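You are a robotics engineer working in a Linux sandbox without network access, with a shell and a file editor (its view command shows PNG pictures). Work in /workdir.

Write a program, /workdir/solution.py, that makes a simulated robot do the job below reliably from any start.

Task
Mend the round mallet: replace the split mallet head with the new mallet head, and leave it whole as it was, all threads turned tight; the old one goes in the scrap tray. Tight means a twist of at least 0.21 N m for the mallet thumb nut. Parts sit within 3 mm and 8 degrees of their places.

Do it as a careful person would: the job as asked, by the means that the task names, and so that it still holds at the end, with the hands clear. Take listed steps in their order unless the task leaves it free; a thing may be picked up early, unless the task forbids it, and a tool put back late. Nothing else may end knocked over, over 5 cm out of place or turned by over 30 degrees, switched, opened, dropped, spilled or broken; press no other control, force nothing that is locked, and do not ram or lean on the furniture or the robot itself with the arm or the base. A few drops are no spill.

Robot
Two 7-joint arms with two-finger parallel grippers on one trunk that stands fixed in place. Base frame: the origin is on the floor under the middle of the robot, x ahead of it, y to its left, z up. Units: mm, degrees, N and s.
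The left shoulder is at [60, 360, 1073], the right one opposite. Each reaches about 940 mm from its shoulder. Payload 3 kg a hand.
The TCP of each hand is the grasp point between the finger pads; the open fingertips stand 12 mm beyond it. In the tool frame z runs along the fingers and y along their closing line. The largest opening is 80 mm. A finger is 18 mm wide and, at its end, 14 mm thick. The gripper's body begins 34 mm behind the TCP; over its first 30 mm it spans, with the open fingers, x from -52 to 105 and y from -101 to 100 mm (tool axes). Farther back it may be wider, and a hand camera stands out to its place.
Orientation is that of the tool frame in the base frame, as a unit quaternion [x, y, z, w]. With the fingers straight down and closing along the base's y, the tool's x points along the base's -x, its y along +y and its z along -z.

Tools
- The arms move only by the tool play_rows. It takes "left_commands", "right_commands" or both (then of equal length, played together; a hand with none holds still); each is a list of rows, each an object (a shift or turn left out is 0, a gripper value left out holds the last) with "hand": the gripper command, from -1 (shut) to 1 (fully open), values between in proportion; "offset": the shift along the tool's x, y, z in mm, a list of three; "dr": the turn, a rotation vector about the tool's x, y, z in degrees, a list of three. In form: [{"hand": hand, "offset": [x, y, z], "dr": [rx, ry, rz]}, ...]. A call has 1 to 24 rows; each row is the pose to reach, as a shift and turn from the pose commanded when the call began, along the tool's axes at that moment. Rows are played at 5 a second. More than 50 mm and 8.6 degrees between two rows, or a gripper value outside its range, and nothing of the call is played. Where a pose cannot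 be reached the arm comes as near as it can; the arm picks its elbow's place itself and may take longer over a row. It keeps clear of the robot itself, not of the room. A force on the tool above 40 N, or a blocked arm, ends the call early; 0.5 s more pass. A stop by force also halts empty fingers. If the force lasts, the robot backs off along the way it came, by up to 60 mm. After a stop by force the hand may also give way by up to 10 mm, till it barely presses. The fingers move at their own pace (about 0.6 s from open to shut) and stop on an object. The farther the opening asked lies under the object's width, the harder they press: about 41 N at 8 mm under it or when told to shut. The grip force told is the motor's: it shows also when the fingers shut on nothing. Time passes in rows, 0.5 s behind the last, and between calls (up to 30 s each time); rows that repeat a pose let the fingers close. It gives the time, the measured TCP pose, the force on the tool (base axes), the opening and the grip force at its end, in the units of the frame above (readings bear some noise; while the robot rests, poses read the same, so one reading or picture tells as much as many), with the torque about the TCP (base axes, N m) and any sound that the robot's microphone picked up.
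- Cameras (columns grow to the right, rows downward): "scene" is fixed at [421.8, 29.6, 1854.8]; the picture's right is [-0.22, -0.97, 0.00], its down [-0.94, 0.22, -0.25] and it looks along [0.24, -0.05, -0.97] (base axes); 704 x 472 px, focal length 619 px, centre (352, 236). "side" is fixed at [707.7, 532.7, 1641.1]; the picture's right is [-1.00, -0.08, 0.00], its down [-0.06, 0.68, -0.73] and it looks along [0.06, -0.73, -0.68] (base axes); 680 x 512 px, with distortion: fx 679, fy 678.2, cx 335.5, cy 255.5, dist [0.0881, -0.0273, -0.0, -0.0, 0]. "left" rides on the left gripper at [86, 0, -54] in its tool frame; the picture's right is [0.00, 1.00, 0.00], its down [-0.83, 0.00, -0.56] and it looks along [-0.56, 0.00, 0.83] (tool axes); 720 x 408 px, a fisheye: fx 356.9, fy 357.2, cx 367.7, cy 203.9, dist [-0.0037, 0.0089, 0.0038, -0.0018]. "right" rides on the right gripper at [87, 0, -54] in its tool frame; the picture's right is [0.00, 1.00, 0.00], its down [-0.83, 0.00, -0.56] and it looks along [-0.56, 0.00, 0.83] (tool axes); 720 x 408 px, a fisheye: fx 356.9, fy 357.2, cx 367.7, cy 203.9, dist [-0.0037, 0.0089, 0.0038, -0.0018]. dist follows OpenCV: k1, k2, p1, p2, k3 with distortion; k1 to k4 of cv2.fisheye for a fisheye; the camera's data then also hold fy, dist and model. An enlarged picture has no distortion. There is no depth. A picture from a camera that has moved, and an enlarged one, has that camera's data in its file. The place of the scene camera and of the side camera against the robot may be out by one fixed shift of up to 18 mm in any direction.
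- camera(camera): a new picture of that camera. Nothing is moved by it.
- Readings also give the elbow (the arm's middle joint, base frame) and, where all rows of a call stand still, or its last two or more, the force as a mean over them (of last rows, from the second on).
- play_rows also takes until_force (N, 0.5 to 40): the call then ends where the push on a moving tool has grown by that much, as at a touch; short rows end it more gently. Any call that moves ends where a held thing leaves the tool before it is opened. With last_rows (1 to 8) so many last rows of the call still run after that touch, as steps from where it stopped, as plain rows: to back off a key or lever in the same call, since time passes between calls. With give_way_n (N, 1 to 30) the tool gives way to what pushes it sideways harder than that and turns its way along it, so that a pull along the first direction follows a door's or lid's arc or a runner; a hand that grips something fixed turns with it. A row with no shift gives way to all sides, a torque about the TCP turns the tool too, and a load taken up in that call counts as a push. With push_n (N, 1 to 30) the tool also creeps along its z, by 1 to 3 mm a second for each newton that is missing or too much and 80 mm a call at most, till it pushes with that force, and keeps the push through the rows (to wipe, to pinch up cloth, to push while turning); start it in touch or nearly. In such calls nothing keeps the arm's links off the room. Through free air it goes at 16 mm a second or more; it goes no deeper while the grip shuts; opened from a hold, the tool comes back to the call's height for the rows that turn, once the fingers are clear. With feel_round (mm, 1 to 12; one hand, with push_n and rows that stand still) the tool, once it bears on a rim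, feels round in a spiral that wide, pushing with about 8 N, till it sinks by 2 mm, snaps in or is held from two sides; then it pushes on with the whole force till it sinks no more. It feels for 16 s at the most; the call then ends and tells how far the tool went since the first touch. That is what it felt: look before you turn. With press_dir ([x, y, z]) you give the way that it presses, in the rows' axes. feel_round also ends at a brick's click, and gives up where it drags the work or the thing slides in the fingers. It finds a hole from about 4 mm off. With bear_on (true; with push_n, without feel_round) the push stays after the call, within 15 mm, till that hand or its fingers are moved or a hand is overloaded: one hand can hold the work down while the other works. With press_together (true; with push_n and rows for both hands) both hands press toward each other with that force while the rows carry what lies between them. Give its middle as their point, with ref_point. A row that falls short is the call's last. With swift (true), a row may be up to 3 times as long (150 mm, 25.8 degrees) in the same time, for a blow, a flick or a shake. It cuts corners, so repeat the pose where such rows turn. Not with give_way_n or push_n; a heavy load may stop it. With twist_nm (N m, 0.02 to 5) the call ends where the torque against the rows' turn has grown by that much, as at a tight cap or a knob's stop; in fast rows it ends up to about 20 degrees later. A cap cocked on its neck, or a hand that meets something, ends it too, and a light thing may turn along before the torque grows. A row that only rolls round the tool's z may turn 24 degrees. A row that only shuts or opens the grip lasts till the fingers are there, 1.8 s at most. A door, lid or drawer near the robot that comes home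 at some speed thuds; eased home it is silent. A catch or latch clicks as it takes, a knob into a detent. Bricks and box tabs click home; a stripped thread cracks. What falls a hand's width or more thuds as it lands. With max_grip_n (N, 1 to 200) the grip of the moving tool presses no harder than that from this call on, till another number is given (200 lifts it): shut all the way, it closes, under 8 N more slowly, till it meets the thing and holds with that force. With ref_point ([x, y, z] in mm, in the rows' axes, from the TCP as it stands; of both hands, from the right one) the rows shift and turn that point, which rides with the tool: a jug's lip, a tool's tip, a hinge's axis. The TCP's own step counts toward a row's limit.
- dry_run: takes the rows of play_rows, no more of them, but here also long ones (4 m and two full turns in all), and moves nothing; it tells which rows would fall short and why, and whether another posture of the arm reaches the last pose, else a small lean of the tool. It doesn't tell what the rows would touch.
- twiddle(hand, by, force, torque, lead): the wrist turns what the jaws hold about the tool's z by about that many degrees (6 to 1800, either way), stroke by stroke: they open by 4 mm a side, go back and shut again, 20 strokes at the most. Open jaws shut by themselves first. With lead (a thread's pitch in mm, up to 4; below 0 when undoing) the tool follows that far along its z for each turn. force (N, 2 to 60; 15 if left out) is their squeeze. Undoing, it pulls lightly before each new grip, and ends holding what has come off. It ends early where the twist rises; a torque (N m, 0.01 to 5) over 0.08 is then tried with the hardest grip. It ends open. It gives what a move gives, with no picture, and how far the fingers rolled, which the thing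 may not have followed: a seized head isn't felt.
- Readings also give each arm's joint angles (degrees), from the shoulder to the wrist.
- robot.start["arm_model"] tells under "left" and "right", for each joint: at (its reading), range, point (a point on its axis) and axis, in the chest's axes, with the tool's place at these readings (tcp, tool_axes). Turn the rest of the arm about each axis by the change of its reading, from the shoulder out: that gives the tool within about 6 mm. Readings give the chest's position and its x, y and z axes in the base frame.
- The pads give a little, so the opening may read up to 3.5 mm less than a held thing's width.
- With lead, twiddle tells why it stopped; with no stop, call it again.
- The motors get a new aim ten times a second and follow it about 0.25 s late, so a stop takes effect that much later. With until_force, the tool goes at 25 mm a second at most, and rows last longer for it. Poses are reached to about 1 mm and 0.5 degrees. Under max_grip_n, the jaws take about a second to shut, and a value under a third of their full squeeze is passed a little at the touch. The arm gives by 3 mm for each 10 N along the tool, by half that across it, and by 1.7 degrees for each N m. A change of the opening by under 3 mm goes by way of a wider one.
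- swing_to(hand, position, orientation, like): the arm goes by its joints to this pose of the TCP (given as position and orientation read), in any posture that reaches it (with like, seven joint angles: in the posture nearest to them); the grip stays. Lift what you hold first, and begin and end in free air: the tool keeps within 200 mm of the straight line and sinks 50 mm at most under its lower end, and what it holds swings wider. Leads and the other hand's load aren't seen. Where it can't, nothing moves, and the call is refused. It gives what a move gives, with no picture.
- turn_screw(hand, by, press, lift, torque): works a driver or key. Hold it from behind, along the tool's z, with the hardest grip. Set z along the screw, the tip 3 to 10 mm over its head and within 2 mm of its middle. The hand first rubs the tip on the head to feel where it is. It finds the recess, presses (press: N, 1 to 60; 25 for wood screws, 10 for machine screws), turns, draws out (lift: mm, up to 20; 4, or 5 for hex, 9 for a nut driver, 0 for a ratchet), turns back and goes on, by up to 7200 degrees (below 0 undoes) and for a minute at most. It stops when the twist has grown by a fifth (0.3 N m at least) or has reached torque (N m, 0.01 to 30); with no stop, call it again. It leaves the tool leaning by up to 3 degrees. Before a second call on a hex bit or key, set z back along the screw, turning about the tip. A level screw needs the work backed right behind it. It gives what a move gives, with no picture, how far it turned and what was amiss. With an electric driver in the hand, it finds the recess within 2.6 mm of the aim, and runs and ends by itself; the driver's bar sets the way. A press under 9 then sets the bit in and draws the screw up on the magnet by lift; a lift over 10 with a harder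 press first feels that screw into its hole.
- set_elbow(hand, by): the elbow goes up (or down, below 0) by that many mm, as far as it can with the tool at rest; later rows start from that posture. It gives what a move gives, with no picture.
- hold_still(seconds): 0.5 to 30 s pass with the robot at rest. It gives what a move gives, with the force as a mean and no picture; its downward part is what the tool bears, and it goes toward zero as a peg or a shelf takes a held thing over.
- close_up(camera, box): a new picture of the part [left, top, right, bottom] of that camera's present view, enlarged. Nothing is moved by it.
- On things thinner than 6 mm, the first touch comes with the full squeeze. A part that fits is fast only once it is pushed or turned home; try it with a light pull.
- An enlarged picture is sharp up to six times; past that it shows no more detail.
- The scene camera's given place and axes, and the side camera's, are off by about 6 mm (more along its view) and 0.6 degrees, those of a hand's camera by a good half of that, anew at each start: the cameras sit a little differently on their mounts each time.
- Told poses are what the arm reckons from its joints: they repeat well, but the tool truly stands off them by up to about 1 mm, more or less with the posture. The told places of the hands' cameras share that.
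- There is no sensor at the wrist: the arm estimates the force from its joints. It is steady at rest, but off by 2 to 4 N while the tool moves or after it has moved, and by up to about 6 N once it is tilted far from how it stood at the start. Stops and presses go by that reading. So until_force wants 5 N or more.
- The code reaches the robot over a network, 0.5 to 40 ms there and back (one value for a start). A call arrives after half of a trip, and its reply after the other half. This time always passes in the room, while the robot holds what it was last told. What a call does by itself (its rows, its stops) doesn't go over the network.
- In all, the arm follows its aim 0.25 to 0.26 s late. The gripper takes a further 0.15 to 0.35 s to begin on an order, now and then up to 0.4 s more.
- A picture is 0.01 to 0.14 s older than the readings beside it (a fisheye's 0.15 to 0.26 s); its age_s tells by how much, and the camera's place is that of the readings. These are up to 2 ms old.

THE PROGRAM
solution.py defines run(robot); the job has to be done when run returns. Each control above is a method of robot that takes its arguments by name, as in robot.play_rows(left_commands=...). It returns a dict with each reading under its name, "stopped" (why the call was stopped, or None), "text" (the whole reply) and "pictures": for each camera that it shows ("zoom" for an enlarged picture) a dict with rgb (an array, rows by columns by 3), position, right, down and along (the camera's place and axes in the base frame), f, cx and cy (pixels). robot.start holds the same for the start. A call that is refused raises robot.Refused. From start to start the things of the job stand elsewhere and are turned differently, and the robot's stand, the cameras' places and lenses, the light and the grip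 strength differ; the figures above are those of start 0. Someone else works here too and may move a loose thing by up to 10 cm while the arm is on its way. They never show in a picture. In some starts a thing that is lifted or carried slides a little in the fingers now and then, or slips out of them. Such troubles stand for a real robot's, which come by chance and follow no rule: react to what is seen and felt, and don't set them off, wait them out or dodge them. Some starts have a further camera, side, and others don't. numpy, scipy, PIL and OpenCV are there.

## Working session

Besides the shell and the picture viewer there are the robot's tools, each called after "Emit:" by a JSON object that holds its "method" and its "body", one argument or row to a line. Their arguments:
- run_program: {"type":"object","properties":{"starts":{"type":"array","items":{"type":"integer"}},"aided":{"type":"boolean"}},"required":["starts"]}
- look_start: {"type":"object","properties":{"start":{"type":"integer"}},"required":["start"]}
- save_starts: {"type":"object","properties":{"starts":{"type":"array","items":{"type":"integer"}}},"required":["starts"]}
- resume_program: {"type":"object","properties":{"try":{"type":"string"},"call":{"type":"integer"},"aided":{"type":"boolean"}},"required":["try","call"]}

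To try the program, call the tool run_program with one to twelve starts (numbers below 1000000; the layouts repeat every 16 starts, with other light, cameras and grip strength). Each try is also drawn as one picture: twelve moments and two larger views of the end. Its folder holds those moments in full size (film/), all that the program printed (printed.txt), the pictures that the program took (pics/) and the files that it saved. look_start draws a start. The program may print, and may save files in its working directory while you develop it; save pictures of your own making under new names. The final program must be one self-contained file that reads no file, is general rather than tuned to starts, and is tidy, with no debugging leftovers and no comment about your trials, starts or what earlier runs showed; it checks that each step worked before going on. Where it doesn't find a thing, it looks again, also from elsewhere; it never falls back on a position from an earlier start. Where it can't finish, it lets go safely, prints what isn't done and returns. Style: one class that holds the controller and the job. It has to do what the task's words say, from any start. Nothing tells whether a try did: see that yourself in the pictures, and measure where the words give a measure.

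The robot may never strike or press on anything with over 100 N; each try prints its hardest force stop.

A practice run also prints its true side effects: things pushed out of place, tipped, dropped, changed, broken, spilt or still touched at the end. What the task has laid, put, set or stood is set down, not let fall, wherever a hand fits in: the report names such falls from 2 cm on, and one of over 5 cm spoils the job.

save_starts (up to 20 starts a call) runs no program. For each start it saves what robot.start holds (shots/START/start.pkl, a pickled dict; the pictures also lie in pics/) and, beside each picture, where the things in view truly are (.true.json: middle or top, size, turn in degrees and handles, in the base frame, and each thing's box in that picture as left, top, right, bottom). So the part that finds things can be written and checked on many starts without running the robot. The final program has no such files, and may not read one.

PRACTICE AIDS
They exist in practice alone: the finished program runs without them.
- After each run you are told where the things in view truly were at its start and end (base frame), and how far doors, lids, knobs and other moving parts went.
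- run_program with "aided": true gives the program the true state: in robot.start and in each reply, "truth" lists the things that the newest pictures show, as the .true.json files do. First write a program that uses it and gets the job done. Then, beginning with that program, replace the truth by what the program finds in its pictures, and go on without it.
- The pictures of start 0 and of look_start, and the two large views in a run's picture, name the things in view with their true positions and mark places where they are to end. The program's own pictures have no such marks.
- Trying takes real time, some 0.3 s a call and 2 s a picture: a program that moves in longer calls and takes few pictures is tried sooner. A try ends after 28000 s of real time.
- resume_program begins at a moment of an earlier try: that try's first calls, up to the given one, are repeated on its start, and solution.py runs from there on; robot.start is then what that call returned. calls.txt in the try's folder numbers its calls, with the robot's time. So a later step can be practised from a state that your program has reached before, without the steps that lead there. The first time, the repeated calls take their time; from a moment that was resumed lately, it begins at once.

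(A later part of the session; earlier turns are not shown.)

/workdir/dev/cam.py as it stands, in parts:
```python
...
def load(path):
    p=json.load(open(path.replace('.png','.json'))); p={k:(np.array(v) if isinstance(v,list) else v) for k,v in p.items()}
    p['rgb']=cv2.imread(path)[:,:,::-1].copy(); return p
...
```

```bash
cd /workdir; ls -ld --time-style=full-iso runs/*; cat runs/005*/printed.txt | cut -c1-260
```

```text
drwxr-xr-x 4 agent agent 4096 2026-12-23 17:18:40.671760262 +0000 runs/002_start0
drwxr-xr-x 4 agent agent 4096 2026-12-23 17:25:01.199776312 +0000 runs/003_start0
drwxr-xr-x 4 agent agent 4096 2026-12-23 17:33:53.911798780 +0000 runs/004_start0
drwxr-xr-x 4 agent agent 4096 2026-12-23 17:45:04.963827084 +0000 runs/005_start0
drwxr-xr-x 4 agent agent 4096 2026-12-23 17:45:01.667826945 +0000 runs/005_start16
a 5.1 [614.7, -79.9, 1110.5] [0.0, 1.0, 0.0, 0.0] F [0.5, -2.4, -0.2] T [0.27, 0.15, -0.15] w 80.1 0.0 q [15.2, 11.7, 12.8, 97.8, -2.7, 70.7, 28.6] None
   TRUE mallet thumb nut [615.0, -80.0, 1057.0] -90.0 0
   TRUE mallet handle [615.0, -80.0, 961.0] -90.0 0
   TRUE mallet thumb nut [615.0, -80.0, 1057.0] -90.0 0
   TRUE mallet handle [615.0, -80.0, 961.0] -90.0 0
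a 6.5 [614.8, -79.5, 1110.1] [0.708, 0.706, -0.001, 0.001] F [-0.2, 0.6, 0.7] T [-0.09, -0.31, 0.09] w 80.1 0.1 q [21.5, 11.6, 5.9, 97.7, -1.4, 70.8, 117.9] None
   TRUE mallet thumb nut [615.0, -80.0, 1057.0] -90.0 0
   TRUE mallet handle [615.0, -80.0, 961.0] -90.0 0
a 10.6 [614.5, -79.0, 1110.3] [-0.706, 0.708, 0.001, -0.001] F [-0.7, 0.5, -0.1] T [-0.25, -0.03, 0.01] w 80.1 0.0 q [9.3, 12.2, 19.4, 97.6, -4.2, 71.0, -60.2] None
   TRUE mallet thumb nut [615.0, -80.0, 1057.0] -90.0 0
   TRUE mallet handle [615.0, -80.0, 961.0] -90.0 0
a 12.8 [614.5, -79.0, 1110.5] [1.0, 0.0, 0.002, 0.002] F [0.1, 0.0, -0.4] T [0.15, 0.01, 0.12] w 80.1 0.0 q [2.6, 12.7, 26.9, 97.8, -6.3, 70.8, -149.1] None
   TRUE mallet thumb nut [615.0, -80.0, 1057.0] -90.0 0
   TRUE mallet handle [615.0, -80.0, 961.0] -90.0 0
a 15.6 [615.0, -79.6, 1109.9] [0.612, 0.791, 0.0, 0.0] F [-1.2, 0.8, -0.7] T [-0.24, -0.12, 0.17] w 80.1 0.0 q [21.0, 11.6, 6.4, 97.8, -1.3, 70.7, 103.1] None
down 19.5 [615.2, -79.6, 1064.1] [0.61, 0.792, 0.0, 0.0] F [-1.2, -0.2, -0.2] T [0.12, -0.19, 0.19] w 42.1 0.0 q [21.0, 13.1, 6.4, 102.5, -1.6, 64.5, 103.0] None
shut 21.1 [615.1, -80.4, 1064.2] [0.61, 0.792, 0.001, -0.001] F [-1.2, 0.4, 0.1] T [0.12, -0.24, 0.01] w 28.9 40.6 q [20.9, 13.0, 6.3, 102.6, -1.5, 64.4, 102.9] None
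pull 22.4 [614.8, -79.8, 1066.1] [0.61, 0.792, 0.0, 0.0] F [0.6, 0.4, -5.4] T [0.02, 0.19, -0.12] w 28.9 41.1 q [21.0, 13.0, 6.3, 102.3, -1.6, 64.8, 103.0] None
   TRUE mallet thumb nut [615.0, -79.0, 1059.0] -90.0 0
   TRUE mallet handle [615.0, -80.0, 964.0] -90.0 0
back 23.4 [615.2, -80.0, 1064.0] [0.61, 0.792, 0.0, 0.0] F [0.5, 0.4, -3.9] T [0.1, 0.22, 0.07] w 28.9 41.3 q [21.0, 13.1, 6.3, 102.4, -1.6, 64.5, 103.0] None
turn 26.5 [614.9, -80.0, 1065.1] [0.959, 0.282, 0.0, 0.0] F [-0.5, -0.3, -2.4] T [-0.08, -0.13, 0.0] w 28.9 41.1 q [-3.1, 15.2, 32.9, 102.4, -9.0, 65.1, -180.1] None
   TEXT right joints allow a turn about the tool's z of: [300.0, -30.0] {'stopped': None, "right joints allow a turn about the tool's z of": [300.0, -30.0]}
ret 30.0 [614.8, -79.6, 1065.4] [0.613, 0.79, 0.0, 0.001] F [-0.4, 0.8, -0.4] T [-0.19, 0.08, 0.02] w 39.0 0.1 q [21.9, 13.0, 5.4, 102.4, -1.5, 64.6, 103.4] None
turn 34.4 [614.9, -79.9, 1066.5] [0.959, 0.284, 0.0, 0.0] F [-0.4, -0.4, 2.2] T [0.0, -0.08, 0.11] w 28.6 41.3 q [-2.3, 14.9, 31.9, 102.3, -8.6, 65.2, -180.6] None
   TEXT right joints allow a turn about the tool's z of: [300.0, -30.0] {'stopped': None, "right joints allow a turn about the tool's z of": [300.0, -30.0]}
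ret 37.9 [615.3, -80.0, 1065.2] [0.614, 0.789, 0.001, 0.001] F [0.6, 0.0, -1.0] T [-0.02, 0.03, -0.13] w 38.7 0.1 q [22.5, 13.0, 4.6, 102.4, -1.2, 64.6, 103.3] None
turn 42.2 [614.5, -80.0, 1067.2] [0.959, 0.285, -0.001, -0.002] F [1.1, -0.4, 2.0] T [0.01, 0.08, 0.1] w 29.1 40.6 q [-1.7, 14.8, 31.3, 102.2, -8.2, 65.4, -180.9] None
   TEXT right joints allow a turn about the tool's z of: [300.0, -30.0] {'stopped': None, "right joints allow a turn about the tool's z of": [300.0, -30.0]}
ret 45.7 [614.8, -80.5, 1065.9] [0.613, 0.79, -0.002, 0.0] F [-0.5, -0.3, 0.4] T [0.07, -0.02, -0.01] w 39.3 0.0 q [22.8, 13.0, 4.3, 102.2, -1.1, 65.0, 103.2] None
turn 49.8 [615.2, -79.9, 1068.2] [0.959, 0.283, -0.001, 0.0] F [0.8, 0.8, 3.1] T [-0.03, -0.05, 0.05] w 28.6 40.9 q [-1.2, 14.8, 30.8, 101.9, -8.2, 65.5, -180.8] None
   TEXT right joints allow a turn about the tool's z of: [300.0, -30.0] {'stopped': None, "right joints allow a turn about the tool's z of": [300.0, -30.0]}
ret 53.3 [615.2, -79.5, 1066.9] [0.614, 0.79, 0.003, -0.001] F [-0.8, -0.6, 0.2] T [0.15, -0.06, 0.02] w 38.5 0.1 q [22.9, 12.8, 4.2, 102.5, -0.8, 64.5, 103.0] None
turn 57.5 [615.0, -80.1, 1069.0] [0.959, 0.283, 0.0, -0.001] F [-0.1, -0.3, 2.9] T [-0.21, -0.05, -0.08] w 28.9 41.0 q [-1.1, 14.7, 30.7, 101.9, -8.1, 65.5, -180.9] None
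   TEXT right joints allow a turn about the tool's z of: [300.0, -30.0] {'stopped': None, "right joints allow a turn about the tool's z of": [300.0, -30.0]}
ret 60.9 [614.9, -80.2, 1068.1] [0.616, 0.788, 0.0, -0.003] F [-1.1, -0.2, -0.8] T [0.0, 0.01, -0.05] w 38.7 0.0 q [23.0, 12.9, 4.0, 102.0, -0.7, 65.2, 103.2] None
turn 65.1 [614.6, -79.8, 1070.4] [0.959, 0.282, 0.001, 0.001] F [0.7, 1.6, 3.4] T [0.12, 0.0, 0.06] w 28.9 41.1 q [-0.7, 14.5, 30.3, 102.0, -8.1, 65.5, -180.7] None
   TEXT right joints allow a turn about the tool's z of: [300.0, -30.0] {'stopped': None, "right joints allow a turn about the tool's z of": [300.0, -30.0]}
ret 68.8 [614.9, -80.3, 1069.0] [0.614, 0.79, 0.0, 0.0] F [0.6, 0.2, 0.3] T [0.02, 0.1, 0.14] w 39.0 0.0 q [23.1, 12.8, 4.0, 102.1, -1.0, 65.1, 103.1] None
turn 73.1 [615.5, -79.4, 1070.9] [0.959, 0.282, -0.001, 0.0] F [0.1, 0.0, 2.8] T [-0.21, 0.07, -0.13] w 28.6 41.1 q [-0.6, 14.7, 30.2, 101.6, -8.1, 65.9, -180.8] None
   TEXT right joints allow a turn about the tool's z of: [300.0, -30.0] {'stopped': None, "right joints allow a turn about the tool's z of": [300.0, -30.0]}
ret 76.6 [614.8, -79.7, 1070.1] [0.613, 0.79, -0.003, 0.001] F [-1.0, 0.0, 0.4] T [-0.09, -0.15, -0.03] w 38.7 0.0 q [23.3, 13.0, 3.9, 101.6, -1.3, 65.7, 103.2] None
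turn 80.8 [614.8, -79.6, 1071.5] [0.959, 0.282, 0.001, 0.001] F [0.6, -0.1, 3.1] T [0.12, 0.12, -0.04] w 29.1 41.2 q [-0.3, 14.4, 29.8, 101.9, -8.0, 65.6, -180.8] None
   TEXT right joints allow a turn about the tool's z of: [300.0, -30.0] {'stopped': None, "right joints allow a turn about the tool's z of": [300.0, -30.0]}
pull 82.2 [615.2, -79.7, 1074.3] [0.96, 0.281, 0.002, 0.001] F [-0.3, 0.4, -0.5] T [-0.08, -0.18, 0.0] w 29.1 40.6 q [-0.2, 14.2, 29.8, 101.7, -7.8, 65.9, -180.6] None
   TRUE mallet thumb nut [615.0, -80.0, 1067.0] 55.0 0
   TRUE mallet handle [615.0, -80.0, 961.0] -88.0 0
ret 86.5 [614.4, -79.7, 1071.2] [0.612, 0.791, 0.001, 0.002] F [-0.8, -0.1, 0.6] T [0.09, -0.11, 0.16] w 39.0 0.0 q [23.1, 12.5, 4.0, 102.3, -1.2, 65.0, 103.0] None
turn 90.8 [615.5, -79.8, 1072.0] [0.96, 0.282, 0.001, -0.001] F [-0.5, 0.4, -0.4] T [0.07, -0.14, 0.05] w 28.6 41.5 q [-0.6, 14.5, 30.1, 101.6, -7.8, 65.9, -180.8] None
   TEXT right joints allow a turn about the tool's z of: [300.0, -30.0] {'stopped': None, "right joints allow a turn about the tool's z of": [300.0, -30.0]}
pull 92.1 [615.4, -79.8, 1075.0] [0.96, 0.282, 0.001, -0.001] F [0.1, 0.2, -1.1] T [0.08, -0.01, -0.09] w 28.6 40.8 q [-0.6, 14.4, 30.1, 101.4, -7.7, 66.3, -180.9] None
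   TRUE mallet thumb nut [615.0, -80.0, 1067.0] -18.0 0
   TRUE mallet handle [615.0, -80.0, 961.0] -88.0 0
up 93.9 [615.1, -80.2, 1105.1] [0.96, 0.282, 0.0, -0.002] F [0.1, 0.3, -1.7] T [-0.01, 0.07, -0.06] w 28.6 41.2 q [-0.7, 13.3, 30.3, 98.3, -6.9, 70.3, -181.4] None
   TRUE mallet thumb nut [614.0, -80.0, 1098.0] 130.0 0
   TRUE mallet handle [615.0, -80.0, 961.0] -88.0 0
   TRUE mallet thumb nut [575.0, -235.0, 867.0] 130.0 0
   TRUE mallet handle [615.0, -80.0, 961.0] -88.0 0
STOP stopped in row 1 (right hand): the force on the tool changed by as much as was asked; the commanded pose now lies on the row's line, as far along as the tool got
setnut 106.0 [575.4, -235.1, 864.6] [-0.003, 1.0, 0.0, 0.001] F [-0.2, -0.3, 0.7] T [0.14, -0.18, 0.15] w 28.6 41.3 q [8.1, 16.4, 5.4, 131.6, -3.0, 32.0, 15.5] stopped in row 1 (right hand): the force on the tool changed by as much as was asked; the commanded 
   TEXT right joints allow a turn about the tool's z of: [110.0, -260.0] | stopped in row 1 (right hand): the force on the tool changed by as much as was asked; the commanded pose now lies on the row's line, as far along as the tool got {'stopped': "stopped in
   TRUE mallet thumb nut [575.0, -235.0, 857.0] 130.0 0
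   TRUE mallet handle [615.0, -80.0, 961.0] -88.0 0
   TRUE mallet thumb nut [575.0, -235.0, 857.0] 130.0 0
   TRUE mallet handle [615.0, -80.0, 961.0] -88.0 0
l 117.9 [614.8, -80.0, 1105.0] [0.0, 1.0, 0.0, 0.0] F [1.1, 1.6, -1.6] T [-0.11, 0.16, 0.14] w 60.1 0.1 q [26.9, 30.4, 16.3, 71.7, -8.3, 79.0, 42.6] None
   TRUE crown washer [615.0, -80.0, 1044.0] -88.0 0
   TRUE mallet handle [615.0, -80.0, 961.0] -88.0 0
   TRUE crown washer [615.0, -80.0, 1044.0] -88.0 0
   TRUE mallet handle [615.0, -80.0, 961.0] -88.0 0
shut 123.5 [615.2, -80.3, 1052.3] [0.0, 1.0, 0.001, 0.0] F [0.9, 0.7, -0.1] T [-0.05, 0.24, -0.02] w 41.1 41.1 q [26.5, 31.2, 15.9, 78.3, -8.6, 71.8, 43.0] None
   TRUE crown washer [615.0, -80.0, 1044.0] -88.0 0
   TRUE mallet handle [615.0, -80.0, 961.0] -88.0 0
up 124.7 [614.2, -80.1, 1104.7] [0.0, 1.0, 0.001, -0.001] F [-0.5, 0.1, -1.6] T [0.14, 0.14, -0.1] w 41.1 41.1 q [27.0, 30.3, 16.0, 71.9, -8.2, 78.9, 42.5] None
   TRUE crown washer [614.0, -80.0, 1096.0] -88.0 0
   TRUE mallet handle [615.0, -80.0, 961.0] -88.0 0
STOP stopped in row 1 (left hand): the force on the tool changed by as much as was asked; the commanded pose now lies on the row's line, as far along as the tool got
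setw 133.0 [590.9, 215.0, 864.5] [0.0, 1.0, 0.001, 0.0] F [-0.3, -0.6, 1.9] T [0.17, 0.07, 0.11] w 41.1 40.8 q [8.7, 19.1, 6.4, 127.3, -3.8, 33.8, 18.0] stopped in row 1 (left hand): the force on the tool changed by as much as was asked; the commanded pose now
   TEXT left joints allow a turn about the tool's z of: [260.0, -140.0] | stopped in row 1 (left hand): the force on the tool changed by as much as was asked; the commanded pose now lies on the row's line, as far along as the tool got {'stopped': "stopped in r
   TRUE crown washer [591.0, 215.0, 856.0] -88.0 0
   TRUE mallet handle [615.0, -80.0, 961.0] -88.0 0
   TRUE crown washer [591.0, 215.0, 856.0] -88.0 0
   TRUE mallet handle [615.0, -80.0, 961.0] -88.0 0
   TRUE brass hoop [615.0, -80.0, 1031.0] -88.0 0
   TRUE mallet handle [615.0, -80.0, 961.0] -88.0 0
shut 146.7 [615.0, -79.7, 1039.4] [0.0, 1.0, -0.003, -0.001] F [1.5, 0.4, -1.5] T [0.0, 0.1, 0.15] w 55.9 40.9 q [26.3, 31.3, 15.9, 80.0, -8.3, 69.7, 42.8] None
   TRUE brass hoop [615.0, -80.0, 1031.0] -88.0 0
   TRUE mallet handle [615.0, -80.0, 961.0] -88.0 0
STOP stopped in row 3 (left hand): the held thing left the tool; the commanded pose is now the measured one
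up 148.5 [614.5, -79.9, 1099.7] [0.0, 1.0, -0.004, 0.001] F [1.7, 1.1, 1.1] T [-0.07, 0.36, 0.04] w 0.0 31.7 q [26.7, 29.9, 16.1, 73.3, -7.8, 77.5, 42.4] stopped in row 3 (left hand): the held thing left the tool; the commanded pose is now the measured one
   TRUE brass hoop [615.0, -80.0, 1031.0] -88.0 0
   TRUE mallet handle [615.0, -80.0, 961.0] -89.0 0
STOP stopped in row 1 (left hand): the force on the tool changed by as much as was asked; the commanded pose now lies on the row's line, as far along as the tool got
seth 156.8 [665.1, 215.0, 862.4] [0.0, 1.0, 0.003, 0.004] F [2.9, 1.3, 1.6] T [0.06, 0.42, 0.06] w 0.0 32.3 q [7.7, 28.7, 6.0, 111.6, -5.3, 39.5, 17.1] stopped in row 1 (left hand): the force on the tool changed by as much as was asked; the commanded pose now 
   TEXT left joints allow a turn about the tool's z of: [250.0, -140.0] | stopped in row 1 (left hand): the force on the tool changed by as much as was asked; the commanded pose now lies on the row's line, as far along as the tool got {'stopped': "stopped in r
   TRUE brass hoop [615.0, -80.0, 1031.0] -88.0 0
   TRUE mallet handle [615.0, -80.0, 961.0] -89.0 0
   TRUE brass hoop [615.0, -80.0, 1031.0] -88.0 0
   TRUE mallet handle [615.0, -80.0, 961.0] -89.0 0
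   TRUE brass hoop [615.0, -80.0, 1031.0] -88.0 0
   TRUE mallet handle [615.0, -80.0, 961.0] -89.0 0
   TRUE brass hoop [615.0, -80.0, 1031.0] -88.0 0
   TRUE mallet handle [615.0, -80.0, 961.0] -89.0 0
   TRUE split mallet head [615.0, -80.0, 1002.0] -88.0 0
   TRUE mallet handle [615.0, -80.0, 961.0] -89.0 0
shut 168.9 [615.1, -80.2, 1034.0] [0.002, 1.0, -0.001, 0.002] F [-0.4, -0.3, 0.1] T [0.14, -0.08, 0.03] w 56.4 41.1 q [15.2, 14.7, 12.6, 105.2, -3.9, 60.4, 29.6] None
   TRUE split mallet head [615.0, -80.0, 1002.0] -88.0 0
   TRUE mallet handle [615.0, -80.0, 961.0] -89.0 0
up 170.1 [614.8, -80.4, 1059.7] [0.002, 1.0, -0.001, 0.002] F [-0.7, 0.9, -3.0] T [-0.07, -0.03, -0.06] w 56.4 41.1 q [15.2, 13.4, 12.7, 103.1, -3.5, 63.8, 29.3] None
up 171.6 [614.8, -80.2, 1155.2] [0.002, 1.0, -0.001, 0.002] F [-0.9, 1.1, -3.4] T [-0.1, -0.11, -0.08] w 56.4 40.3 q [15.3, 11.1, 12.8, 92.1, -2.7, 77.0, 28.7] None
   TRUE split mallet head [615.0, -80.0, 1123.0] -88.0 0
   TRUE mallet handle [615.0, -80.0, 961.0] -89.0 0
   TRUE split mallet head [615.0, -80.0, 1123.0] -88.0 0
   TRUE mallet handle [615.0, -80.0, 961.0] -89.0 0
   TRUE split mallet head [737.0, -102.0, 968.0] -88.0 0
   TRUE mallet handle [615.0, -80.0, 961.0] -89.0 0
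   TRUE split mallet head [738.0, -102.0, 968.0] -88.0 0
   TRUE mallet handle [615.0, -80.0, 961.0] -89.0 0
STOP stopped in row 1 (right hand): the force on the tool changed by as much as was asked; the commanded pose now lies on the row's line, as far along as the tool got
setold 181.8 [737.5, -102.7, 922.0] [0.002, 1.0, 0.0, 0.001] F [-0.2, 1.2, -1.2] T [0.15, -0.13, 0.22] w 56.4 41.2 q [14.1, 40.4, 8.9, 81.8, -6.8, 58.2, 24.7] stopped in row 1 (right hand): the force on the tool changed by as much as was asked; the commanded p
   TEXT right joints allow a turn about the tool's z of: [110.0, -250.0] | stopped in row 1 (right hand): the force on the tool changed by as much as was asked; the commanded pose now lies on the row's line, as far along as the tool got {'stopped': "stopped in
   TRUE split mallet head [738.0, -102.0, 890.0] -88.0 0
   TRUE mallet handle [615.0, -80.0, 961.0] -89.0 0
   TRUE split mallet head [738.0, -102.0, 890.0] -88.0 0
   TRUE mallet handle [615.0, -80.0, 961.0] -89.0 0
   TRUE split mallet head [738.0, -102.0, 890.0] -88.0 0
   TRUE mallet handle [615.0, -80.0, 961.0] -89.0 0
   TRUE split mallet head [738.0, -102.0, 890.0] -88.0 0
   TRUE mallet handle [615.0, -80.0, 961.0] -89.0 0
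   TRUE split mallet head [738.0, -102.0, 890.0] -88.0 0
   TRUE mallet handle [615.0, -80.0, 961.0] -89.0 0
   TRUE split mallet head [738.0, -102.0, 890.0] -88.0 0
   TRUE mallet handle [615.0, -80.0, 961.0] -89.0 0
   TRUE split mallet head [738.0, -102.0, 890.0] -88.0 0
   TRUE mallet handle [615.0, -80.0, 961.0] -89.0 0
   TRUE new mallet head [644.0, 53.0, 886.0] 139.0 0
   TRUE mallet handle [615.0, -80.0, 961.0] -89.0 0
< truncated lines 144-155 >
... mallet thumb nut [615.0, -80.0, 1057.0] -90.0 0
   TRUE mallet handle [615.0, -80.0, 961.0] -90.0 0
   TRUE mallet thumb nut [615.0, -80.0, 1057.0] -90.0 0
   TRUE mallet handle [615.0, -80.0, 961.0] -90.0 0
a 6.5 [615.2, -80.3, 1109.9] [0.71, 0.705, -0.001, 0.001] F [0.1, -0.9, 0.1] T [0.1, 0.19, 0.15] w 79.9 0.1 q [19.0, 11.6, 8.6, 97.8, -1.9, 70.7, 118.4] None
   TRUE mallet thumb nut [615.0, -80.0, 1057.0] -90.0 0
   TRUE mallet handle [615.0, -80.0, 961.0] -90.0 0
a 10.5 [615.4, -79.8, 1110.4] [0.708, -0.706, -0.001, -0.002] F [0.5, 0.3, 0.0] T [0.02, 0.2, -0.05] w 79.9 0.1 q [6.8, 12.3, 22.0, 97.8, -4.7, 70.7, -60.2] None
   TRUE mallet thumb nut [615.0, -80.0, 1057.0] -90.0 0
   TRUE mallet handle [615.0, -80.0, 961.0] -90.0 0
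a 12.7 [615.0, -79.9, 1110.4] [1.0, 0.0, 0.001, -0.001] F [-0.1, -0.5, 0.7] T [0.0, -0.1, -0.1] w 79.9 0.1 q [0.1, 13.0, 29.5, 97.7, -6.7, 70.9, -148.8] None
   TRUE mallet thumb nut [615.0, -80.0, 1057.0] -90.0 0
   TRUE mallet handle [615.0, -80.0, 961.0] -90.0 0
a 15.5 [615.4, -80.2, 1110.6] [0.611, 0.792, 0.0, 0.001] F [-0.7, -0.4, -0.6] T [0.0, -0.12, -0.01] w 79.9 0.1 q [19.4, 11.7, 8.1, 97.6, -1.8, 70.9, 103.3] None
down 19.4 [615.0, -79.7, 1063.5] [0.612, 0.791, -0.002, 0.001] F [-0.2, 0.2, 0.5] T [0.05, -0.14, 0.05] w 42.0 0.1 q [19.5, 13.3, 8.0, 102.4, -2.3, 64.6, 103.7] None
shut 21.0 [615.0, -79.7, 1063.5] [0.612, 0.791, -0.002, 0.001] F [-0.3, -0.1, 0.5] T [0.09, -0.08, 0.04] w 28.8 41.0 q [19.5, 13.3, 8.0, 102.4, -2.3, 64.6, 103.7] None
pull 22.3 [615.0, -80.1, 1066.4] [0.612, 0.791, -0.002, 0.001] F [-0.8, 0.0, -5.6] T [0.18, -0.14, 0.02] w 28.8 41.2 q [19.5, 13.1, 8.0, 102.2, -2.2, 65.0, 103.7] None
   TRUE mallet thumb nut [615.0, -80.0, 1059.0] -90.0 0
   TRUE mallet handle [615.0, -80.0, 964.0] -90.0 0
back 23.2 [615.2, -80.1, 1064.4] [0.612, 0.791, -0.002, 0.001] F [-0.3, -0.1, -4.5] T [0.1, -0.07, 0.01] w 28.8 41.0 q [19.5, 13.2, 8.0, 102.3, -2.3, 64.7, 103.7] None
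turn 26.6 [615.1, -80.6, 1064.8] [0.96, 0.281, -0.001, -0.002] F [-0.5, 0.7, -3.8] T [0.08, -0.01, 0.03] w 28.8 41.3 q [-7.8, 16.1, 38.1, 102.3, -10.7, 65.3, -178.9] None
   TEXT right joints allow a turn about the tool's z of: [300.0, -30.0] {'stopped': None, "right joints allow a turn about the tool's z of": [300.0, -30.0]}
ret 30.2 [615.1, -80.7, 1065.7] [0.612, 0.791, 0.0, 0.0] F [0.6, -0.1, 1.0] T [0.1, 0.1, 0.11] w 38.9 0.0 q [18.9, 13.1, 8.6, 102.4, -2.1, 64.7, 103.6] None
turn 34.5 [614.5, -79.5, 1065.8] [0.96, 0.281, 0.001, 0.001] F [0.7, -0.7, 2.9] T [0.14, 0.09, -0.1] w 28.7 41.2 q [-5.2, 15.5, 35.3, 102.3, -9.9, 65.2, -179.3] None
   TEXT right joints allow a turn about the tool's z of: [300.0, -30.0] {'stopped': None, "right joints allow a turn about the tool's z of": [300.0, -30.0]}
ret 38.0 [615.0, -79.3, 1065.4] [0.614, 0.789, 0.001, 0.0] F [-0.8, -0.6, 0.3] T [-0.01, -0.11, 0.01] w 38.6 0.0 q [20.5, 13.1, 6.9, 102.4, -1.7, 64.5, 103.8] None
turn 42.2 [614.0, -80.0, 1067.6] [0.959, 0.285, 0.001, 0.0] F [1.1, 0.6, 1.7] T [-0.06, -0.04, -0.05] w 29.3 40.8 q [-7.1, 15.6, 37.4, 102.3, -10.4, 65.4, -179.5] None
   TEXT right joints allow a turn about the tool's z of: [300.0, -30.0] {'stopped': None, "right joints allow a turn about the tool's z of": [300.0, -30.0]}
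ret 45.7 [615.2, -80.7, 1065.6] [0.614, 0.789, -0.001, 0.001] F [-0.6, 0.4, 0.5] T [0.02, -0.15, 0.03] w 39.2 0.1 q [19.4, 13.1, 8.0, 102.4, -2.1, 64.7, 103.9] None
turn 50.3 [614.7, -79.2, 1068.1] [0.959, 0.282, 0.0, 0.002] F [1.4, -1.1, 3.0] T [0.13, 0.09, 0.05] w 28.6 40.8 q [-7.1, 15.9, 37.6, 101.9, -10.8, 65.7, -178.9] None
   TEXT right joints allow a turn about the tool's z of: [300.0, -30.0] {'stopped': None, "right joints allow a turn about the tool's z of": [300.0, -30.0]}
ret 53.6 [614.5, -79.9, 1066.3] [0.615, 0.789, 0.001, -0.001] F [-0.1, 0.0, 0.3] T [0.0, -0.02, 0.14] w 38.6 0.1 q [19.1, 13.0, 8.4, 102.4, -1.9, 64.8, 104.0] None
turn 57.9 [615.0, -79.6, 1069.8] [0.96, 0.281, 0.001, -0.001] F [-0.6, 0.5, 2.5] T [-0.02, 0.07, 0.11] w 28.8 40.5 q [-4.8, 15.4, 34.9, 101.8, -9.5, 65.7, -179.6] None
   TEXT right joints allow a turn about the tool's z of: [300.0, -30.0] {'stopped': None, "right joints allow a turn about the tool's z of": [300.0, -30.0]}
ret 61.4 [615.2, -79.6, 1069.4] [0.614, 0.79, 0.0, 0.002] F [0.0, -0.2, 0.7] T [0.11, -0.07, 0.03] w 38.9 0.0 q [20.6, 12.9, 6.8, 102.0, -1.9, 65.2, 103.8] None
turn 65.6 [615.0, -79.9, 1070.2] [0.959, 0.282, 0.0, -0.001] F [0.4, 0.5, 2.9] T [0.09, 0.01, 0.06] w 28.8 41.3 q [-6.5, 15.6, 36.7, 101.8, -10.1, 65.9, -179.4] None
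   TEXT right joints allow a turn about the tool's z of: [300.0, -30.0] {'stopped': None, "right joints allow a turn about the tool's z of": [300.0, -30.0]}
ret 69.1 [614.4, -80.1, 1068.8] [0.616, 0.788, -0.003, 0.0] F [0.3, -1.1, 1.4] T [0.04, 0.0, 0.05] w 38.9 0.1 q [19.7, 13.1, 7.8, 101.9, -2.1, 65.5, 104.2] None
turn 73.4 [615.1, -80.1, 1070.8] [0.96, 0.282, 0.001, -0.002] F [-0.7, 0.2, 3.2] T [-0.07, -0.07, 0.05] w 28.7 40.8 q [-4.3, 15.1, 34.2, 101.9, -9.0, 65.6, -180.1] None
   TEXT right joints allow a turn about the tool's z of: [300.0, -30.0] {'stopped': None, "right joints allow a turn about the tool's z of": [300.0, -30.0]}
ret 77.0 [615.4, -80.3, 1070.1] [0.613, 0.79, 0.002, -0.001] F [1.5, 0.1, 1.2] T [-0.05, 0.22, -0.13] w 38.6 0.1 q [20.7, 12.8, 6.5, 102.1, -1.4, 65.0, 103.2] None
turn 81.3 [614.9, -79.9, 1071.1] [0.96, 0.281, -0.001, 0.0] F [-0.6, 0.1, 0.8] T [0.11, -0.02, 0.02] w 29.1 41.5 q [-6.2, 15.6, 36.5, 101.6, -10.1, 66.2, -179.2] None
   TEXT right joints allow a turn about the tool's z of: [300.0, -30.0] {'stopped': None, "right joints allow a turn about the tool's z of": [300.0, -30.0]}
pull 82.7 [615.0, -79.9, 1074.1] [0.96, 0.28, -0.001, 0.0] F [-1.0, 0.5, -0.7] T [0.06, -0.08, -0.07] w 29.1 41.0 q [-6.2, 15.4, 36.5, 101.4, -9.9, 66.5, -179.2] None
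   TRUE mallet thumb nut [616.0, -80.0, 1067.0] 55.0 0
   TRUE mallet handle [615.0, -80.0, 961.0] -88.0 0
ret 86.9 [615.4, -79.9, 1070.8] [0.615, 0.789, -0.001, -0.002] F [0.0, -0.3, -0.1] T [-0.03, 0.07, 0.01] w 39.1 0.1 q [19.5, 13.0, 7.9, 101.6, -1.8, 65.6, 103.8] None
turn 91.2 [614.5, -79.4, 1071.6] [0.96, 0.281, 0.003, 0.001] F [-0.3, 0.4, 0.5] T [-0.11, -0.03, -0.06] w 28.7 40.9 q [-3.7, 14.7, 33.6, 102.1, -9.1, 65.5, -179.7] None
   TEXT right joints allow a turn about the tool's z of: [300.0, -30.0] {'stopped': None, "right joints allow a turn about the tool's z of": [300.0, -30.0]}
pull 92.5 [614.6, -79.4, 1074.4] [0.96, 0.279, 0.003, 0.001] F [-0.8, -0.3, -0.3] T [-0.03, -0.07, -0.03] w 28.7 40.9 q [-3.7, 14.6, 33.6, 101.8, -9.0, 65.8, -179.7] None
   TRUE mallet thumb nut [614.0, -80.0, 1067.0] -17.0 0
   TRUE mallet handle [615.0, -80.0, 961.0] -88.0 0
up 94.2 [614.4, -80.3, 1105.3] [0.96, 0.279, 0.004, 0.0] F [0.2, 0.2, -1.6] T [-0.04, 0.03, -0.1] w 28.7 41.1 q [-3.8, 13.4, 33.9, 98.8, -8.1, 69.9, -180.4] None
   TRUE mallet thumb nut [615.0, -81.0, 1098.0] 130.0 0
   TRUE mallet handle [615.0, -80.0, 961.0] -88.0 0
   TRUE mallet thumb nut [575.0, -235.0, 867.0] 130.0 0
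   TRUE mallet handle [615.0, -80.0, 961.0] -88.0 0
STOP stopped in row 1 (right hand): the force on the tool changed by as much as was asked; the commanded pose now lies on the row's line, as far along as the tool got
setnut 107.8 [574.5, -234.9, 864.2] [0.004, 1.0, -0.002, 0.0] F [-0.3, -0.8, 1.2] T [0.11, -0.06, 0.07] w 28.7 41.0 q [3.5, 16.6, 9.8, 131.5, -5.6, 32.3, 18.1] stopped in row 1 (right hand): the force on the tool changed by as much as was asked; the commanded 
   TEXT right joints allow a turn about the tool's z of: [110.0, -260.0] | stopped in row 1 (right hand): the force on the tool changed by as much as was asked; the commanded pose now lies on the row's line, as far along as the tool got {'stopped': "stopped in
   TRUE mallet thumb nut [575.0, -235.0, 857.0] 130.0 0
   TRUE mallet handle [615.0, -80.0, 961.0] -88.0 0
   TRUE mallet thumb nut [575.0, -235.0, 857.0] 130.0 0
   TRUE mallet handle [615.0, -80.0, 961.0] -88.0 0
l 119.5 [614.4, -80.0, 1104.8] [0.002, 1.0, 0.0, 0.002] F [0.6, -1.6, -1.0] T [0.15, 0.01, 0.13] w 60.1 0.0 q [28.6, 29.9, 13.8, 72.3, -7.1, 78.4, 41.8] None
   TRUE crown washer [615.0, -80.0, 1044.0] -88.0 0
   TRUE mallet handle [615.0, -80.0, 961.0] -88.0 0
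   TRUE crown washer [615.0, -80.0, 1044.0] -88.0 0
   TRUE mallet handle [615.0, -80.0, 961.0] -88.0 0
shut 125.0 [615.3, -79.8, 1052.0] [-0.001, 1.0, -0.001, 0.0] F [1.5, -0.6, 0.4] T [0.03, 0.22, -0.05] w 41.2 40.6 q [28.3, 30.8, 13.5, 78.5, -7.1, 71.5, 42.3] None
   TRUE crown washer [615.0, -80.0, 1044.0] -88.0 0
   TRUE mallet handle [615.0, -80.0, 961.0] -88.0 0
up 126.2 [614.5, -80.3, 1105.8] [-0.001, 1.0, 0.0, -0.001] F [1.4, -0.9, -2.8] T [-0.06, 0.13, 0.09] w 41.2 41.1 q [28.8, 30.1, 13.6, 71.7, -6.8, 79.0, 42.0] None
   TRUE crown washer [614.0, -81.0, 1098.0] -88.0 0
   TRUE mallet handle [615.0, -80.0, 961.0] -88.0 0
STOP stopped in row 1 (left hand): the force on the tool changed by as much as was asked; the commanded pose now lies on the row's line, as far along as the tool got
setw 134.4 [590.0, 214.4, 864.4] [-0.003, 1.0, -0.003, 0.0] F [0.2, -2.7, 0.7] T [0.25, 0.04, 0.04] w 41.2 41.2 q [10.6, 18.9, 4.5, 127.5, -2.2, 33.5, 17.1] stopped in row 1 (left hand): the force on the tool changed by as much as was asked; the commanded pose
   TEXT left joints allow a turn about the tool's z of: [260.0, -140.0] | stopped in row 1 (left hand): the force on the tool changed by as much as was asked; the commanded pose now lies on the row's line, as far along as the tool got {'stopped': "stopped in r
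   TRUE crown washer [590.0, 214.0, 856.0] -88.0 0
   TRUE mallet handle [615.0, -80.0, 961.0] -88.0 0
   TRUE crown washer [590.0, 214.0, 856.0] -88.0 0
   TRUE mallet handle [615.0, -80.0, 961.0] -88.0 0
   TRUE brass hoop [615.0, -80.0, 1031.0] -88.0 0
   TRUE mallet handle [615.0, -80.0, 961.0] -88.0 0
shut 149.0 [615.0, -79.4, 1039.0] [0.0, 1.0, 0.001, 0.002] F [0.4, -2.5, -0.8] T [0.12, 0.04, 0.04] w 56.0 40.8 q [27.8, 31.1, 14.0, 80.0, -7.9, 69.7, 42.6] None
   TRUE brass hoop [615.0, -80.0, 1031.0] -88.0 0
   TRUE mallet handle [615.0, -80.0, 961.0] -88.0 0
up 150.1 [615.1, -80.0, 1100.2] [0.0, 1.0, 0.002, 0.001] F [0.5, -1.5, -1.2] T [0.09, 0.03, -0.01] w 56.0 41.1 q [28.3, 30.2, 14.1, 72.5, -7.4, 78.2, 42.1] None
   TRUE brass hoop [615.0, -81.0, 1092.0] -88.0 0
   TRUE mallet handle [615.0, -80.0, 961.0] -88.0 0
STOP stopped in row 1 (left hand): the force on the tool changed by as much as was asked; the commanded pose now lies on the row's line, as far along as the tool got
seth 158.5 [664.8, 214.7, 865.1] [-0.003, 1.0, 0.0, 0.0] F [0.8, -0.2, 0.2] T [-0.1, 0.13, 0.06] w 56.0 40.9 q [8.8, 28.5, 4.9, 111.3, -3.6, 40.4, 16.2] stopped in row 1 (left hand): the force on the tool changed by as much as was asked; the commanded pose now
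   TEXT left joints allow a turn about the tool's z of: [250.0, -140.0] | stopped in row 1 (left hand): the force on the tool changed by as much as was asked; the commanded pose now lies on the row's line, as far along as the tool got {'stopped': "stopped in r
   TRUE brass hoop [665.0, 214.0, 857.0] -88.0 0
   TRUE mallet handle [615.0, -80.0, 961.0] -88.0 0
   TRUE brass hoop [665.0, 214.0, 857.0] -88.0 0
   TRUE mallet handle [615.0, -80.0, 961.0] -88.0 0
   TRUE brass hoop [665.0, 214.0, 857.0] -88.0 0
   TRUE mallet handle [615.0, -80.0, 961.0] -88.0 0
   TRUE brass hoop [665.0, 214.0, 857.0] -88.0 0
   TRUE mallet handle [615.0, -80.0, 961.0] -88.0 0
   TRUE split mallet head [615.0, -80.0, 1002.0] -88.0 0
   TRUE mallet handle [615.0, -80.0, 961.0] -88.0 0
shut 173.5 [615.2, -80.0, 1034.4] [0.0, 1.0, -0.003, 0.001] F [0.0, -0.6, 0.0] T [0.07, 0.04, 0.02] w 55.9 40.4 q [11.6, 15.1, 16.6, 104.9, -5.2, 60.7, 30.3] None
   TRUE split mallet head [615.0, -80.0, 1002.0] -88.0 0
   TRUE mallet handle [615.0, -80.0, 961.0] -89.0 0
up 174.6 [614.6, -80.0, 1059.3] [0.0, 1.0, -0.002, 0.001] F [-0.7, -0.3, -1.7] T [0.06, -0.11, 0.02] w 55.9 41.1 q [11.5, 13.7, 16.7, 103.0, -4.6, 64.0, 29.9] None
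up 176.2 [614.8, -80.7, 1155.4] [0.0, 1.0, -0.002, 0.001] F [0.6, -0.5, -1.7] T [0.26, 0.04, -0.13] w 55.9 41.1 q [11.7, 11.3, 16.9, 92.1, -3.6, 77.1, 29.0] None
   TRUE split mallet head [615.0, -81.0, 1123.0] -88.0 0
   TRUE mallet handle [615.0, -80.0, 961.0] -89.0 0
   TRUE split mallet head [615.0, -81.0, 1123.0] -88.0 0
   TRUE mallet handle [615.0, -80.0, 961.0] -89.0 0
   TRUE split mallet head [738.0, -103.0, 966.0] -79.0 1
   TRUE mallet handle [615.0, -80.0, 961.0] -89.0 0
   TRUE split mallet head [738.0, -103.0, 966.0] -79.0 1
   TRUE mallet handle [615.0, -80.0, 961.0] -89.0 0
STOP stopped in row 1 (right hand): the force on the tool changed by as much as was asked; the commanded pose now lies on the row's line, as far along as the tool got
setold 186.3 [739.0, -102.6, 923.0] [0.0, 1.0, 0.002, -0.001] F [-0.7, -0.2, 0.8] T [-0.01, -0.16, 0.05] w 55.3 38.6 q [11.7, 41.1, 12.0, 80.9, -8.9, 59.0, 25.4] stopped in row 1 (right hand): the force on the tool changed by as much as was asked; the commande
   TEXT right joints allow a turn about the tool's z of: [100.0, -250.0] | stopped in row 1 (right hand): the force on the tool changed by as much as was asked; the commanded pose now lies on the row's line, as far along as the tool got {'stopped': "stopped in
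   TRUE split mallet head [739.0, -103.0, 891.0] -79.0 0
   TRUE mallet handle [615.0, -80.0, 961.0] -89.0 0
   TRUE split mallet head [739.0, -103.0, 891.0] -79.0 0
   TRUE mallet handle [615.0, -80.0, 961.0] -89.0 0
   TRUE split mallet head [739.0, -103.0, 890.0] -79.0 0
   TRUE mallet handle [615.0, -80.0, 961.0] -89.0 0
   TRUE split mallet head [739.0, -103.0, 890.0] -79.0 0
   TRUE mallet handle [615.0, -80.0, 961.0] -89.0 0
   TRUE split mallet head [739.0, -103.0, 890.0] -79.0 0
   TRUE mallet handle [615.0, -80.0, 961.0] -89.0 0
   TRUE split mallet head [739.0, -103.0, 890.0] -79.0 0
   TRUE mallet handle [615.0, -80.0, 961.0] -89.0 0
   TRUE split mallet head [739.0, -103.0, 890.0] -79.0 0
   TRUE mallet handle [615.0, -80.0, 961.0] -89.0 0
   TRUE new mallet head [644.0, 53.0, 886.0] 139.0 0
   TRUE mallet handle [615.0, -80.0, 961.0] -89.0 0
   TRUE new mallet head [644.0, 53.0, 886.0] 139.0 0
   TRUE mallet handle [615.0, -80.0, 961.0] -89.0 0
shut 209.3 [644.0, 53.0, 910.0] [0.708, 0.707, 0.0, -0.001] F [0.2, -1.5, 0.1] T [0.03, 0.03, 0.05] w 56.0 40.8 q [11.1, 31.2, 18.7, 101.0, -12.6, 50.1, -54.6] None
   TRUE new mallet head [644.0, 53.0, 886.0] 139.0 0
   TRUE mallet handle [615.0, -80.0, 961.0] -89.0 0
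over 217.2 [615.0, -80.4, 1145.0] [-0.002, 1.0, 0.0, -0.001] F [0.7, -1.4, -1.7] T [0.04, 0.13, 0.02] w 56.0 40.8 q [29.1, 31.0, 14.0, 64.6, -7.1, 85.3, 42.0] None
   TRUE new mallet head [614.0, -81.0, 1121.0] -131.0 0
   TRUE mallet handle [615.0, -80.0, 961.0] -89.0 0
   TRUE new mallet head [614.0, -81.0, 1121.0] -131.0 0
   TRUE mallet handle [615.0, -80.0, 961.0] -89.0 0
```

```bash
cd /workdir; cat > dev/psheet.py <<'E'
import sys,cv2,numpy as np,pickle
out=sys.argv[1]; cols=int(sys.argv[2]); W=int(sys.argv[3]); fs=sys.argv[4:]
ims=[]
for f in fs:
    im=pickle.load(open(f,'rb'))['pic']['rgb'][:,:,::-1]; im=cv2.resize(im,(W,int(W*im.shape[0]/im.shape[1])),interpolation=cv2.INTER_AREA)
    cv2.putText(im,f.split('/')[-1][:-4],(5,18),0,0.55,(0,255,0),2); ims.append(im)
while len(ims)%cols: ims.append(np.zeros((10,W,3),np.uint8))
rows=[]
for i in range(0,len(ims),cols):
    H=max(m.shape[0] for m in ims[i:i+cols])
    rows.append(np.hstack([np.pad(m,((0,H-m.shape[0]),(0,0),(0,0))) for m in ims[i:i+cols]]))
cv2.imwrite(out,np.vstack(rows))
E
cd runs/005_start16; ls *.pkl | tr '\n' ' '; python3 ../../dev/psheet.py ../../dev/o.png 5 390 s*_{nutheld,nuttable,washer,washerheld,washertable,hoop,hoopgrip,hoopheld,hooptable,old,oldheld,oldtray,bare,new,newgrip,newheld}.pkl
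```

```text
s001_stack.pkl s002_stackfull.pkl s003_stack.pkl s004_stack.pkl s005_stack.pkl s006_pull.pkl s007_pull.pkl s008_pull.pkl s009_nutheld.pkl s010_nutheldlow.pkl s011_nuttable.pkl s012_nuttable.pkl s013_washer.pkl s014_washerside.pkl s015_washergrip.pkl s016_washerheld.pkl s017_washertable.pkl s018_hoopside.pkl s019_hoop.pkl s020_hoopgrip.pkl s021_hoopheld.pkl s022_hooptable.pkl s023_hooptable.pkl s024_tablefull.pkl s025_oldside.pkl s026_old.pkl s027_oldgrip.pkl s028_oldheld.pkl s029_oldheldside.pkl s030_scene.pkl s031_side.pkl s032_scene.pkl s033_side.pkl s034_oldtray.pkl s035_bare.pkl s036_bareside.pkl s037_newside.pkl s038_scene.pkl s039_new.pkl s040_new.pkl s041_newgrip.pkl s042_newheld.pkl s043_newheldside.pkl 
```

View /workdir/dev/o.png

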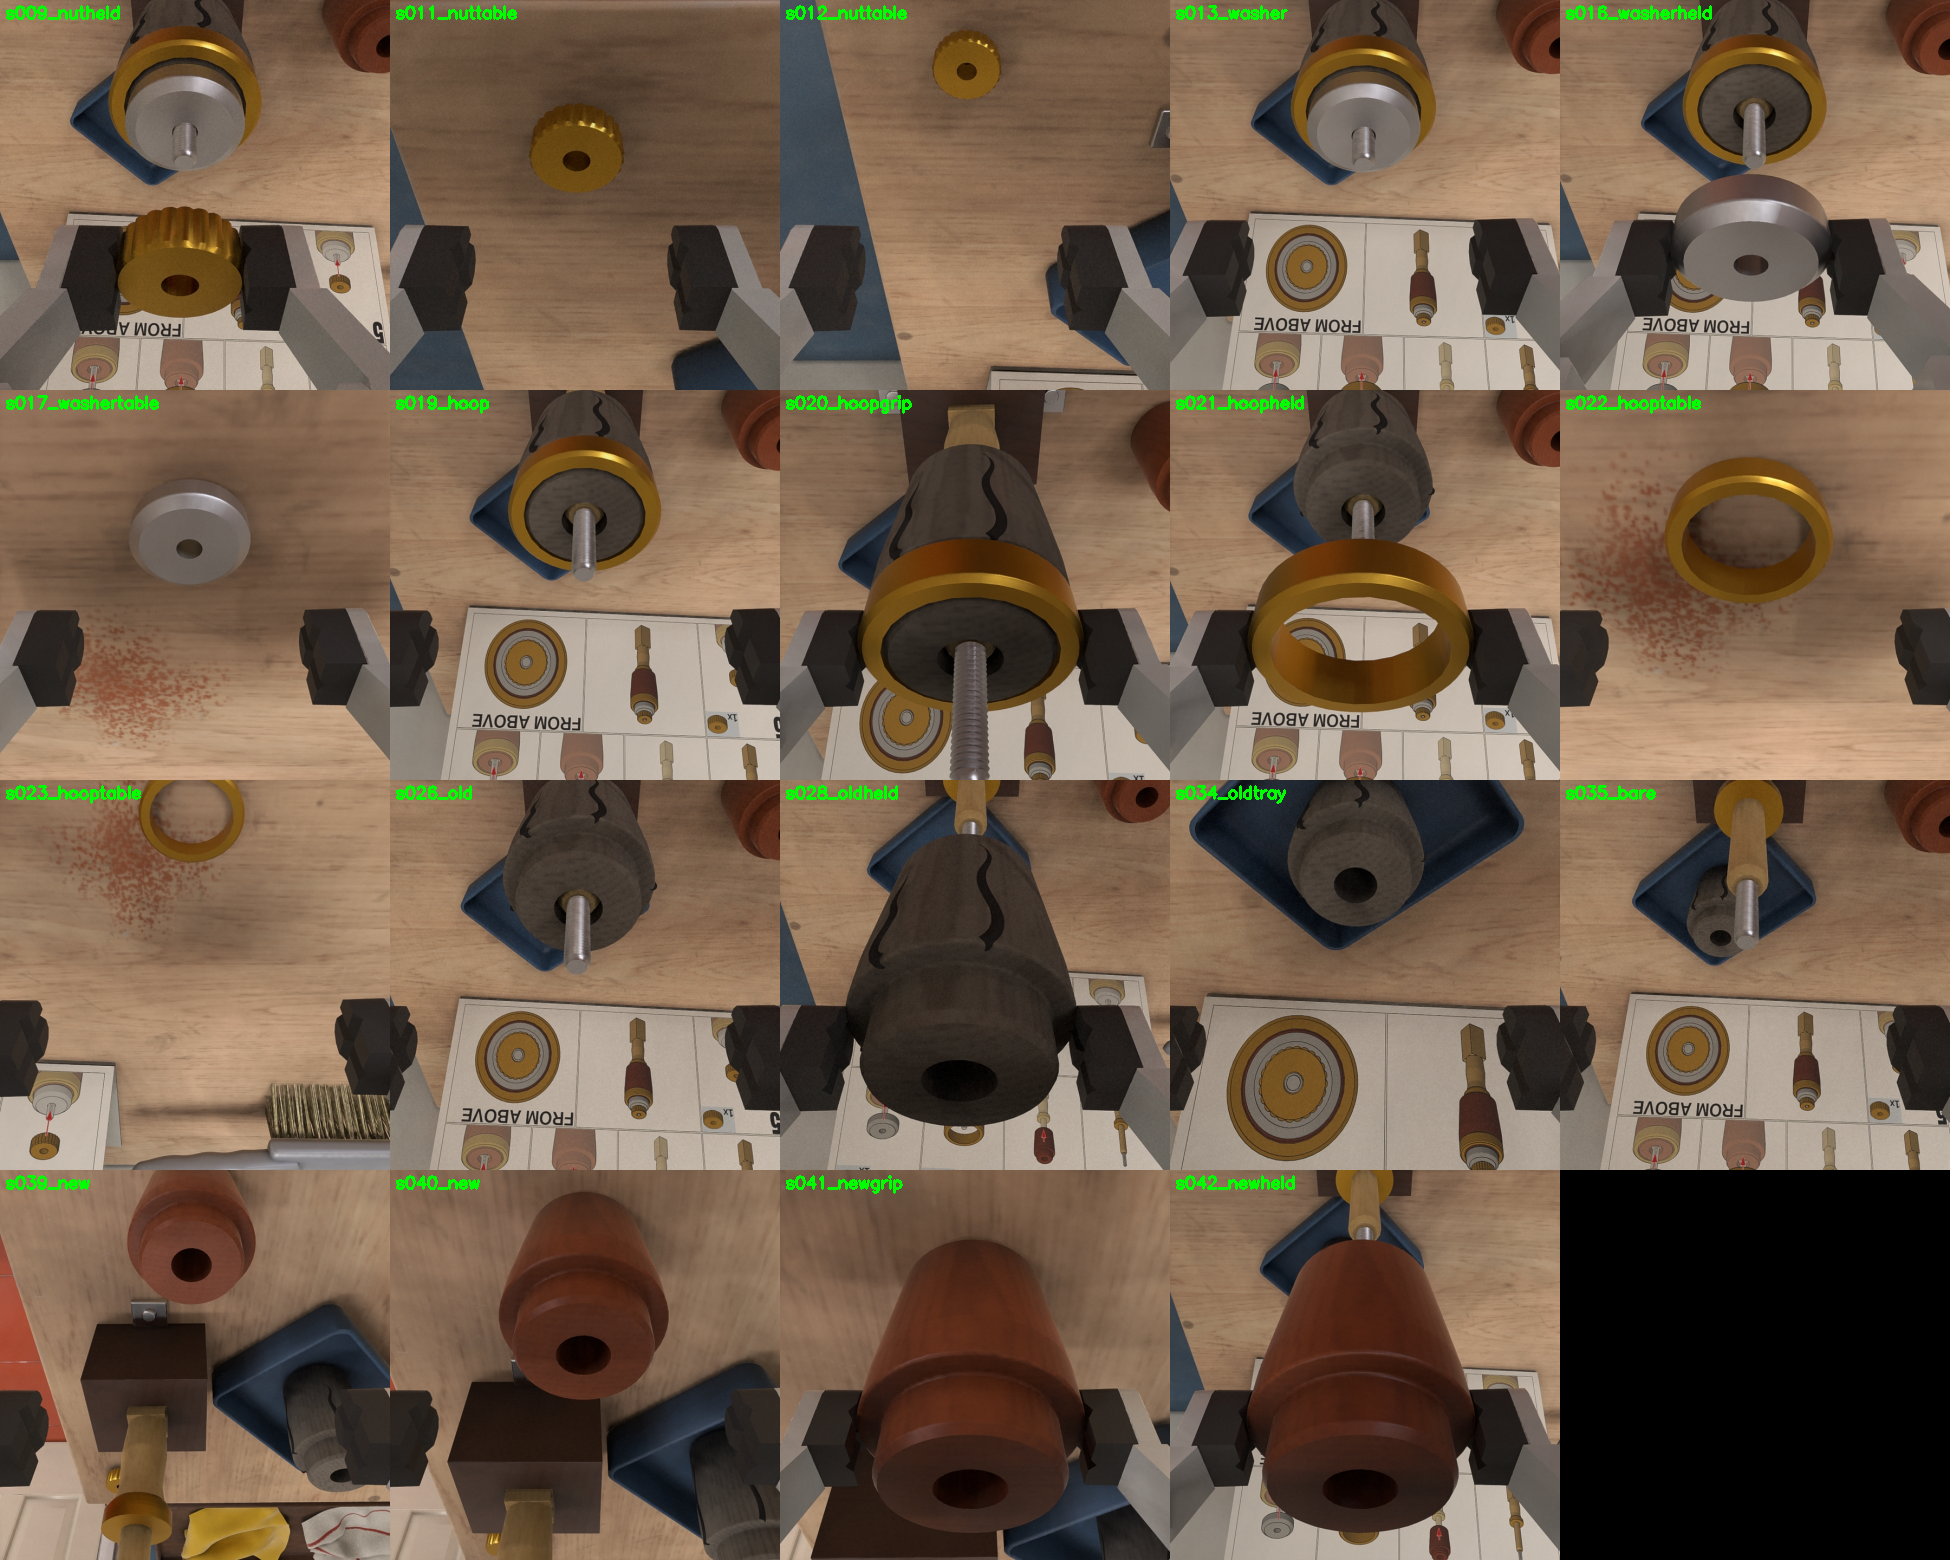

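```bash
cd /workdir/runs/005_start16; python3 ../../dev/psheet.py ../../dev/o.png 3 600 s*_{washerside,oldside,bareside,newside}.pkl s032* s033*
```

```text
(no output)
```

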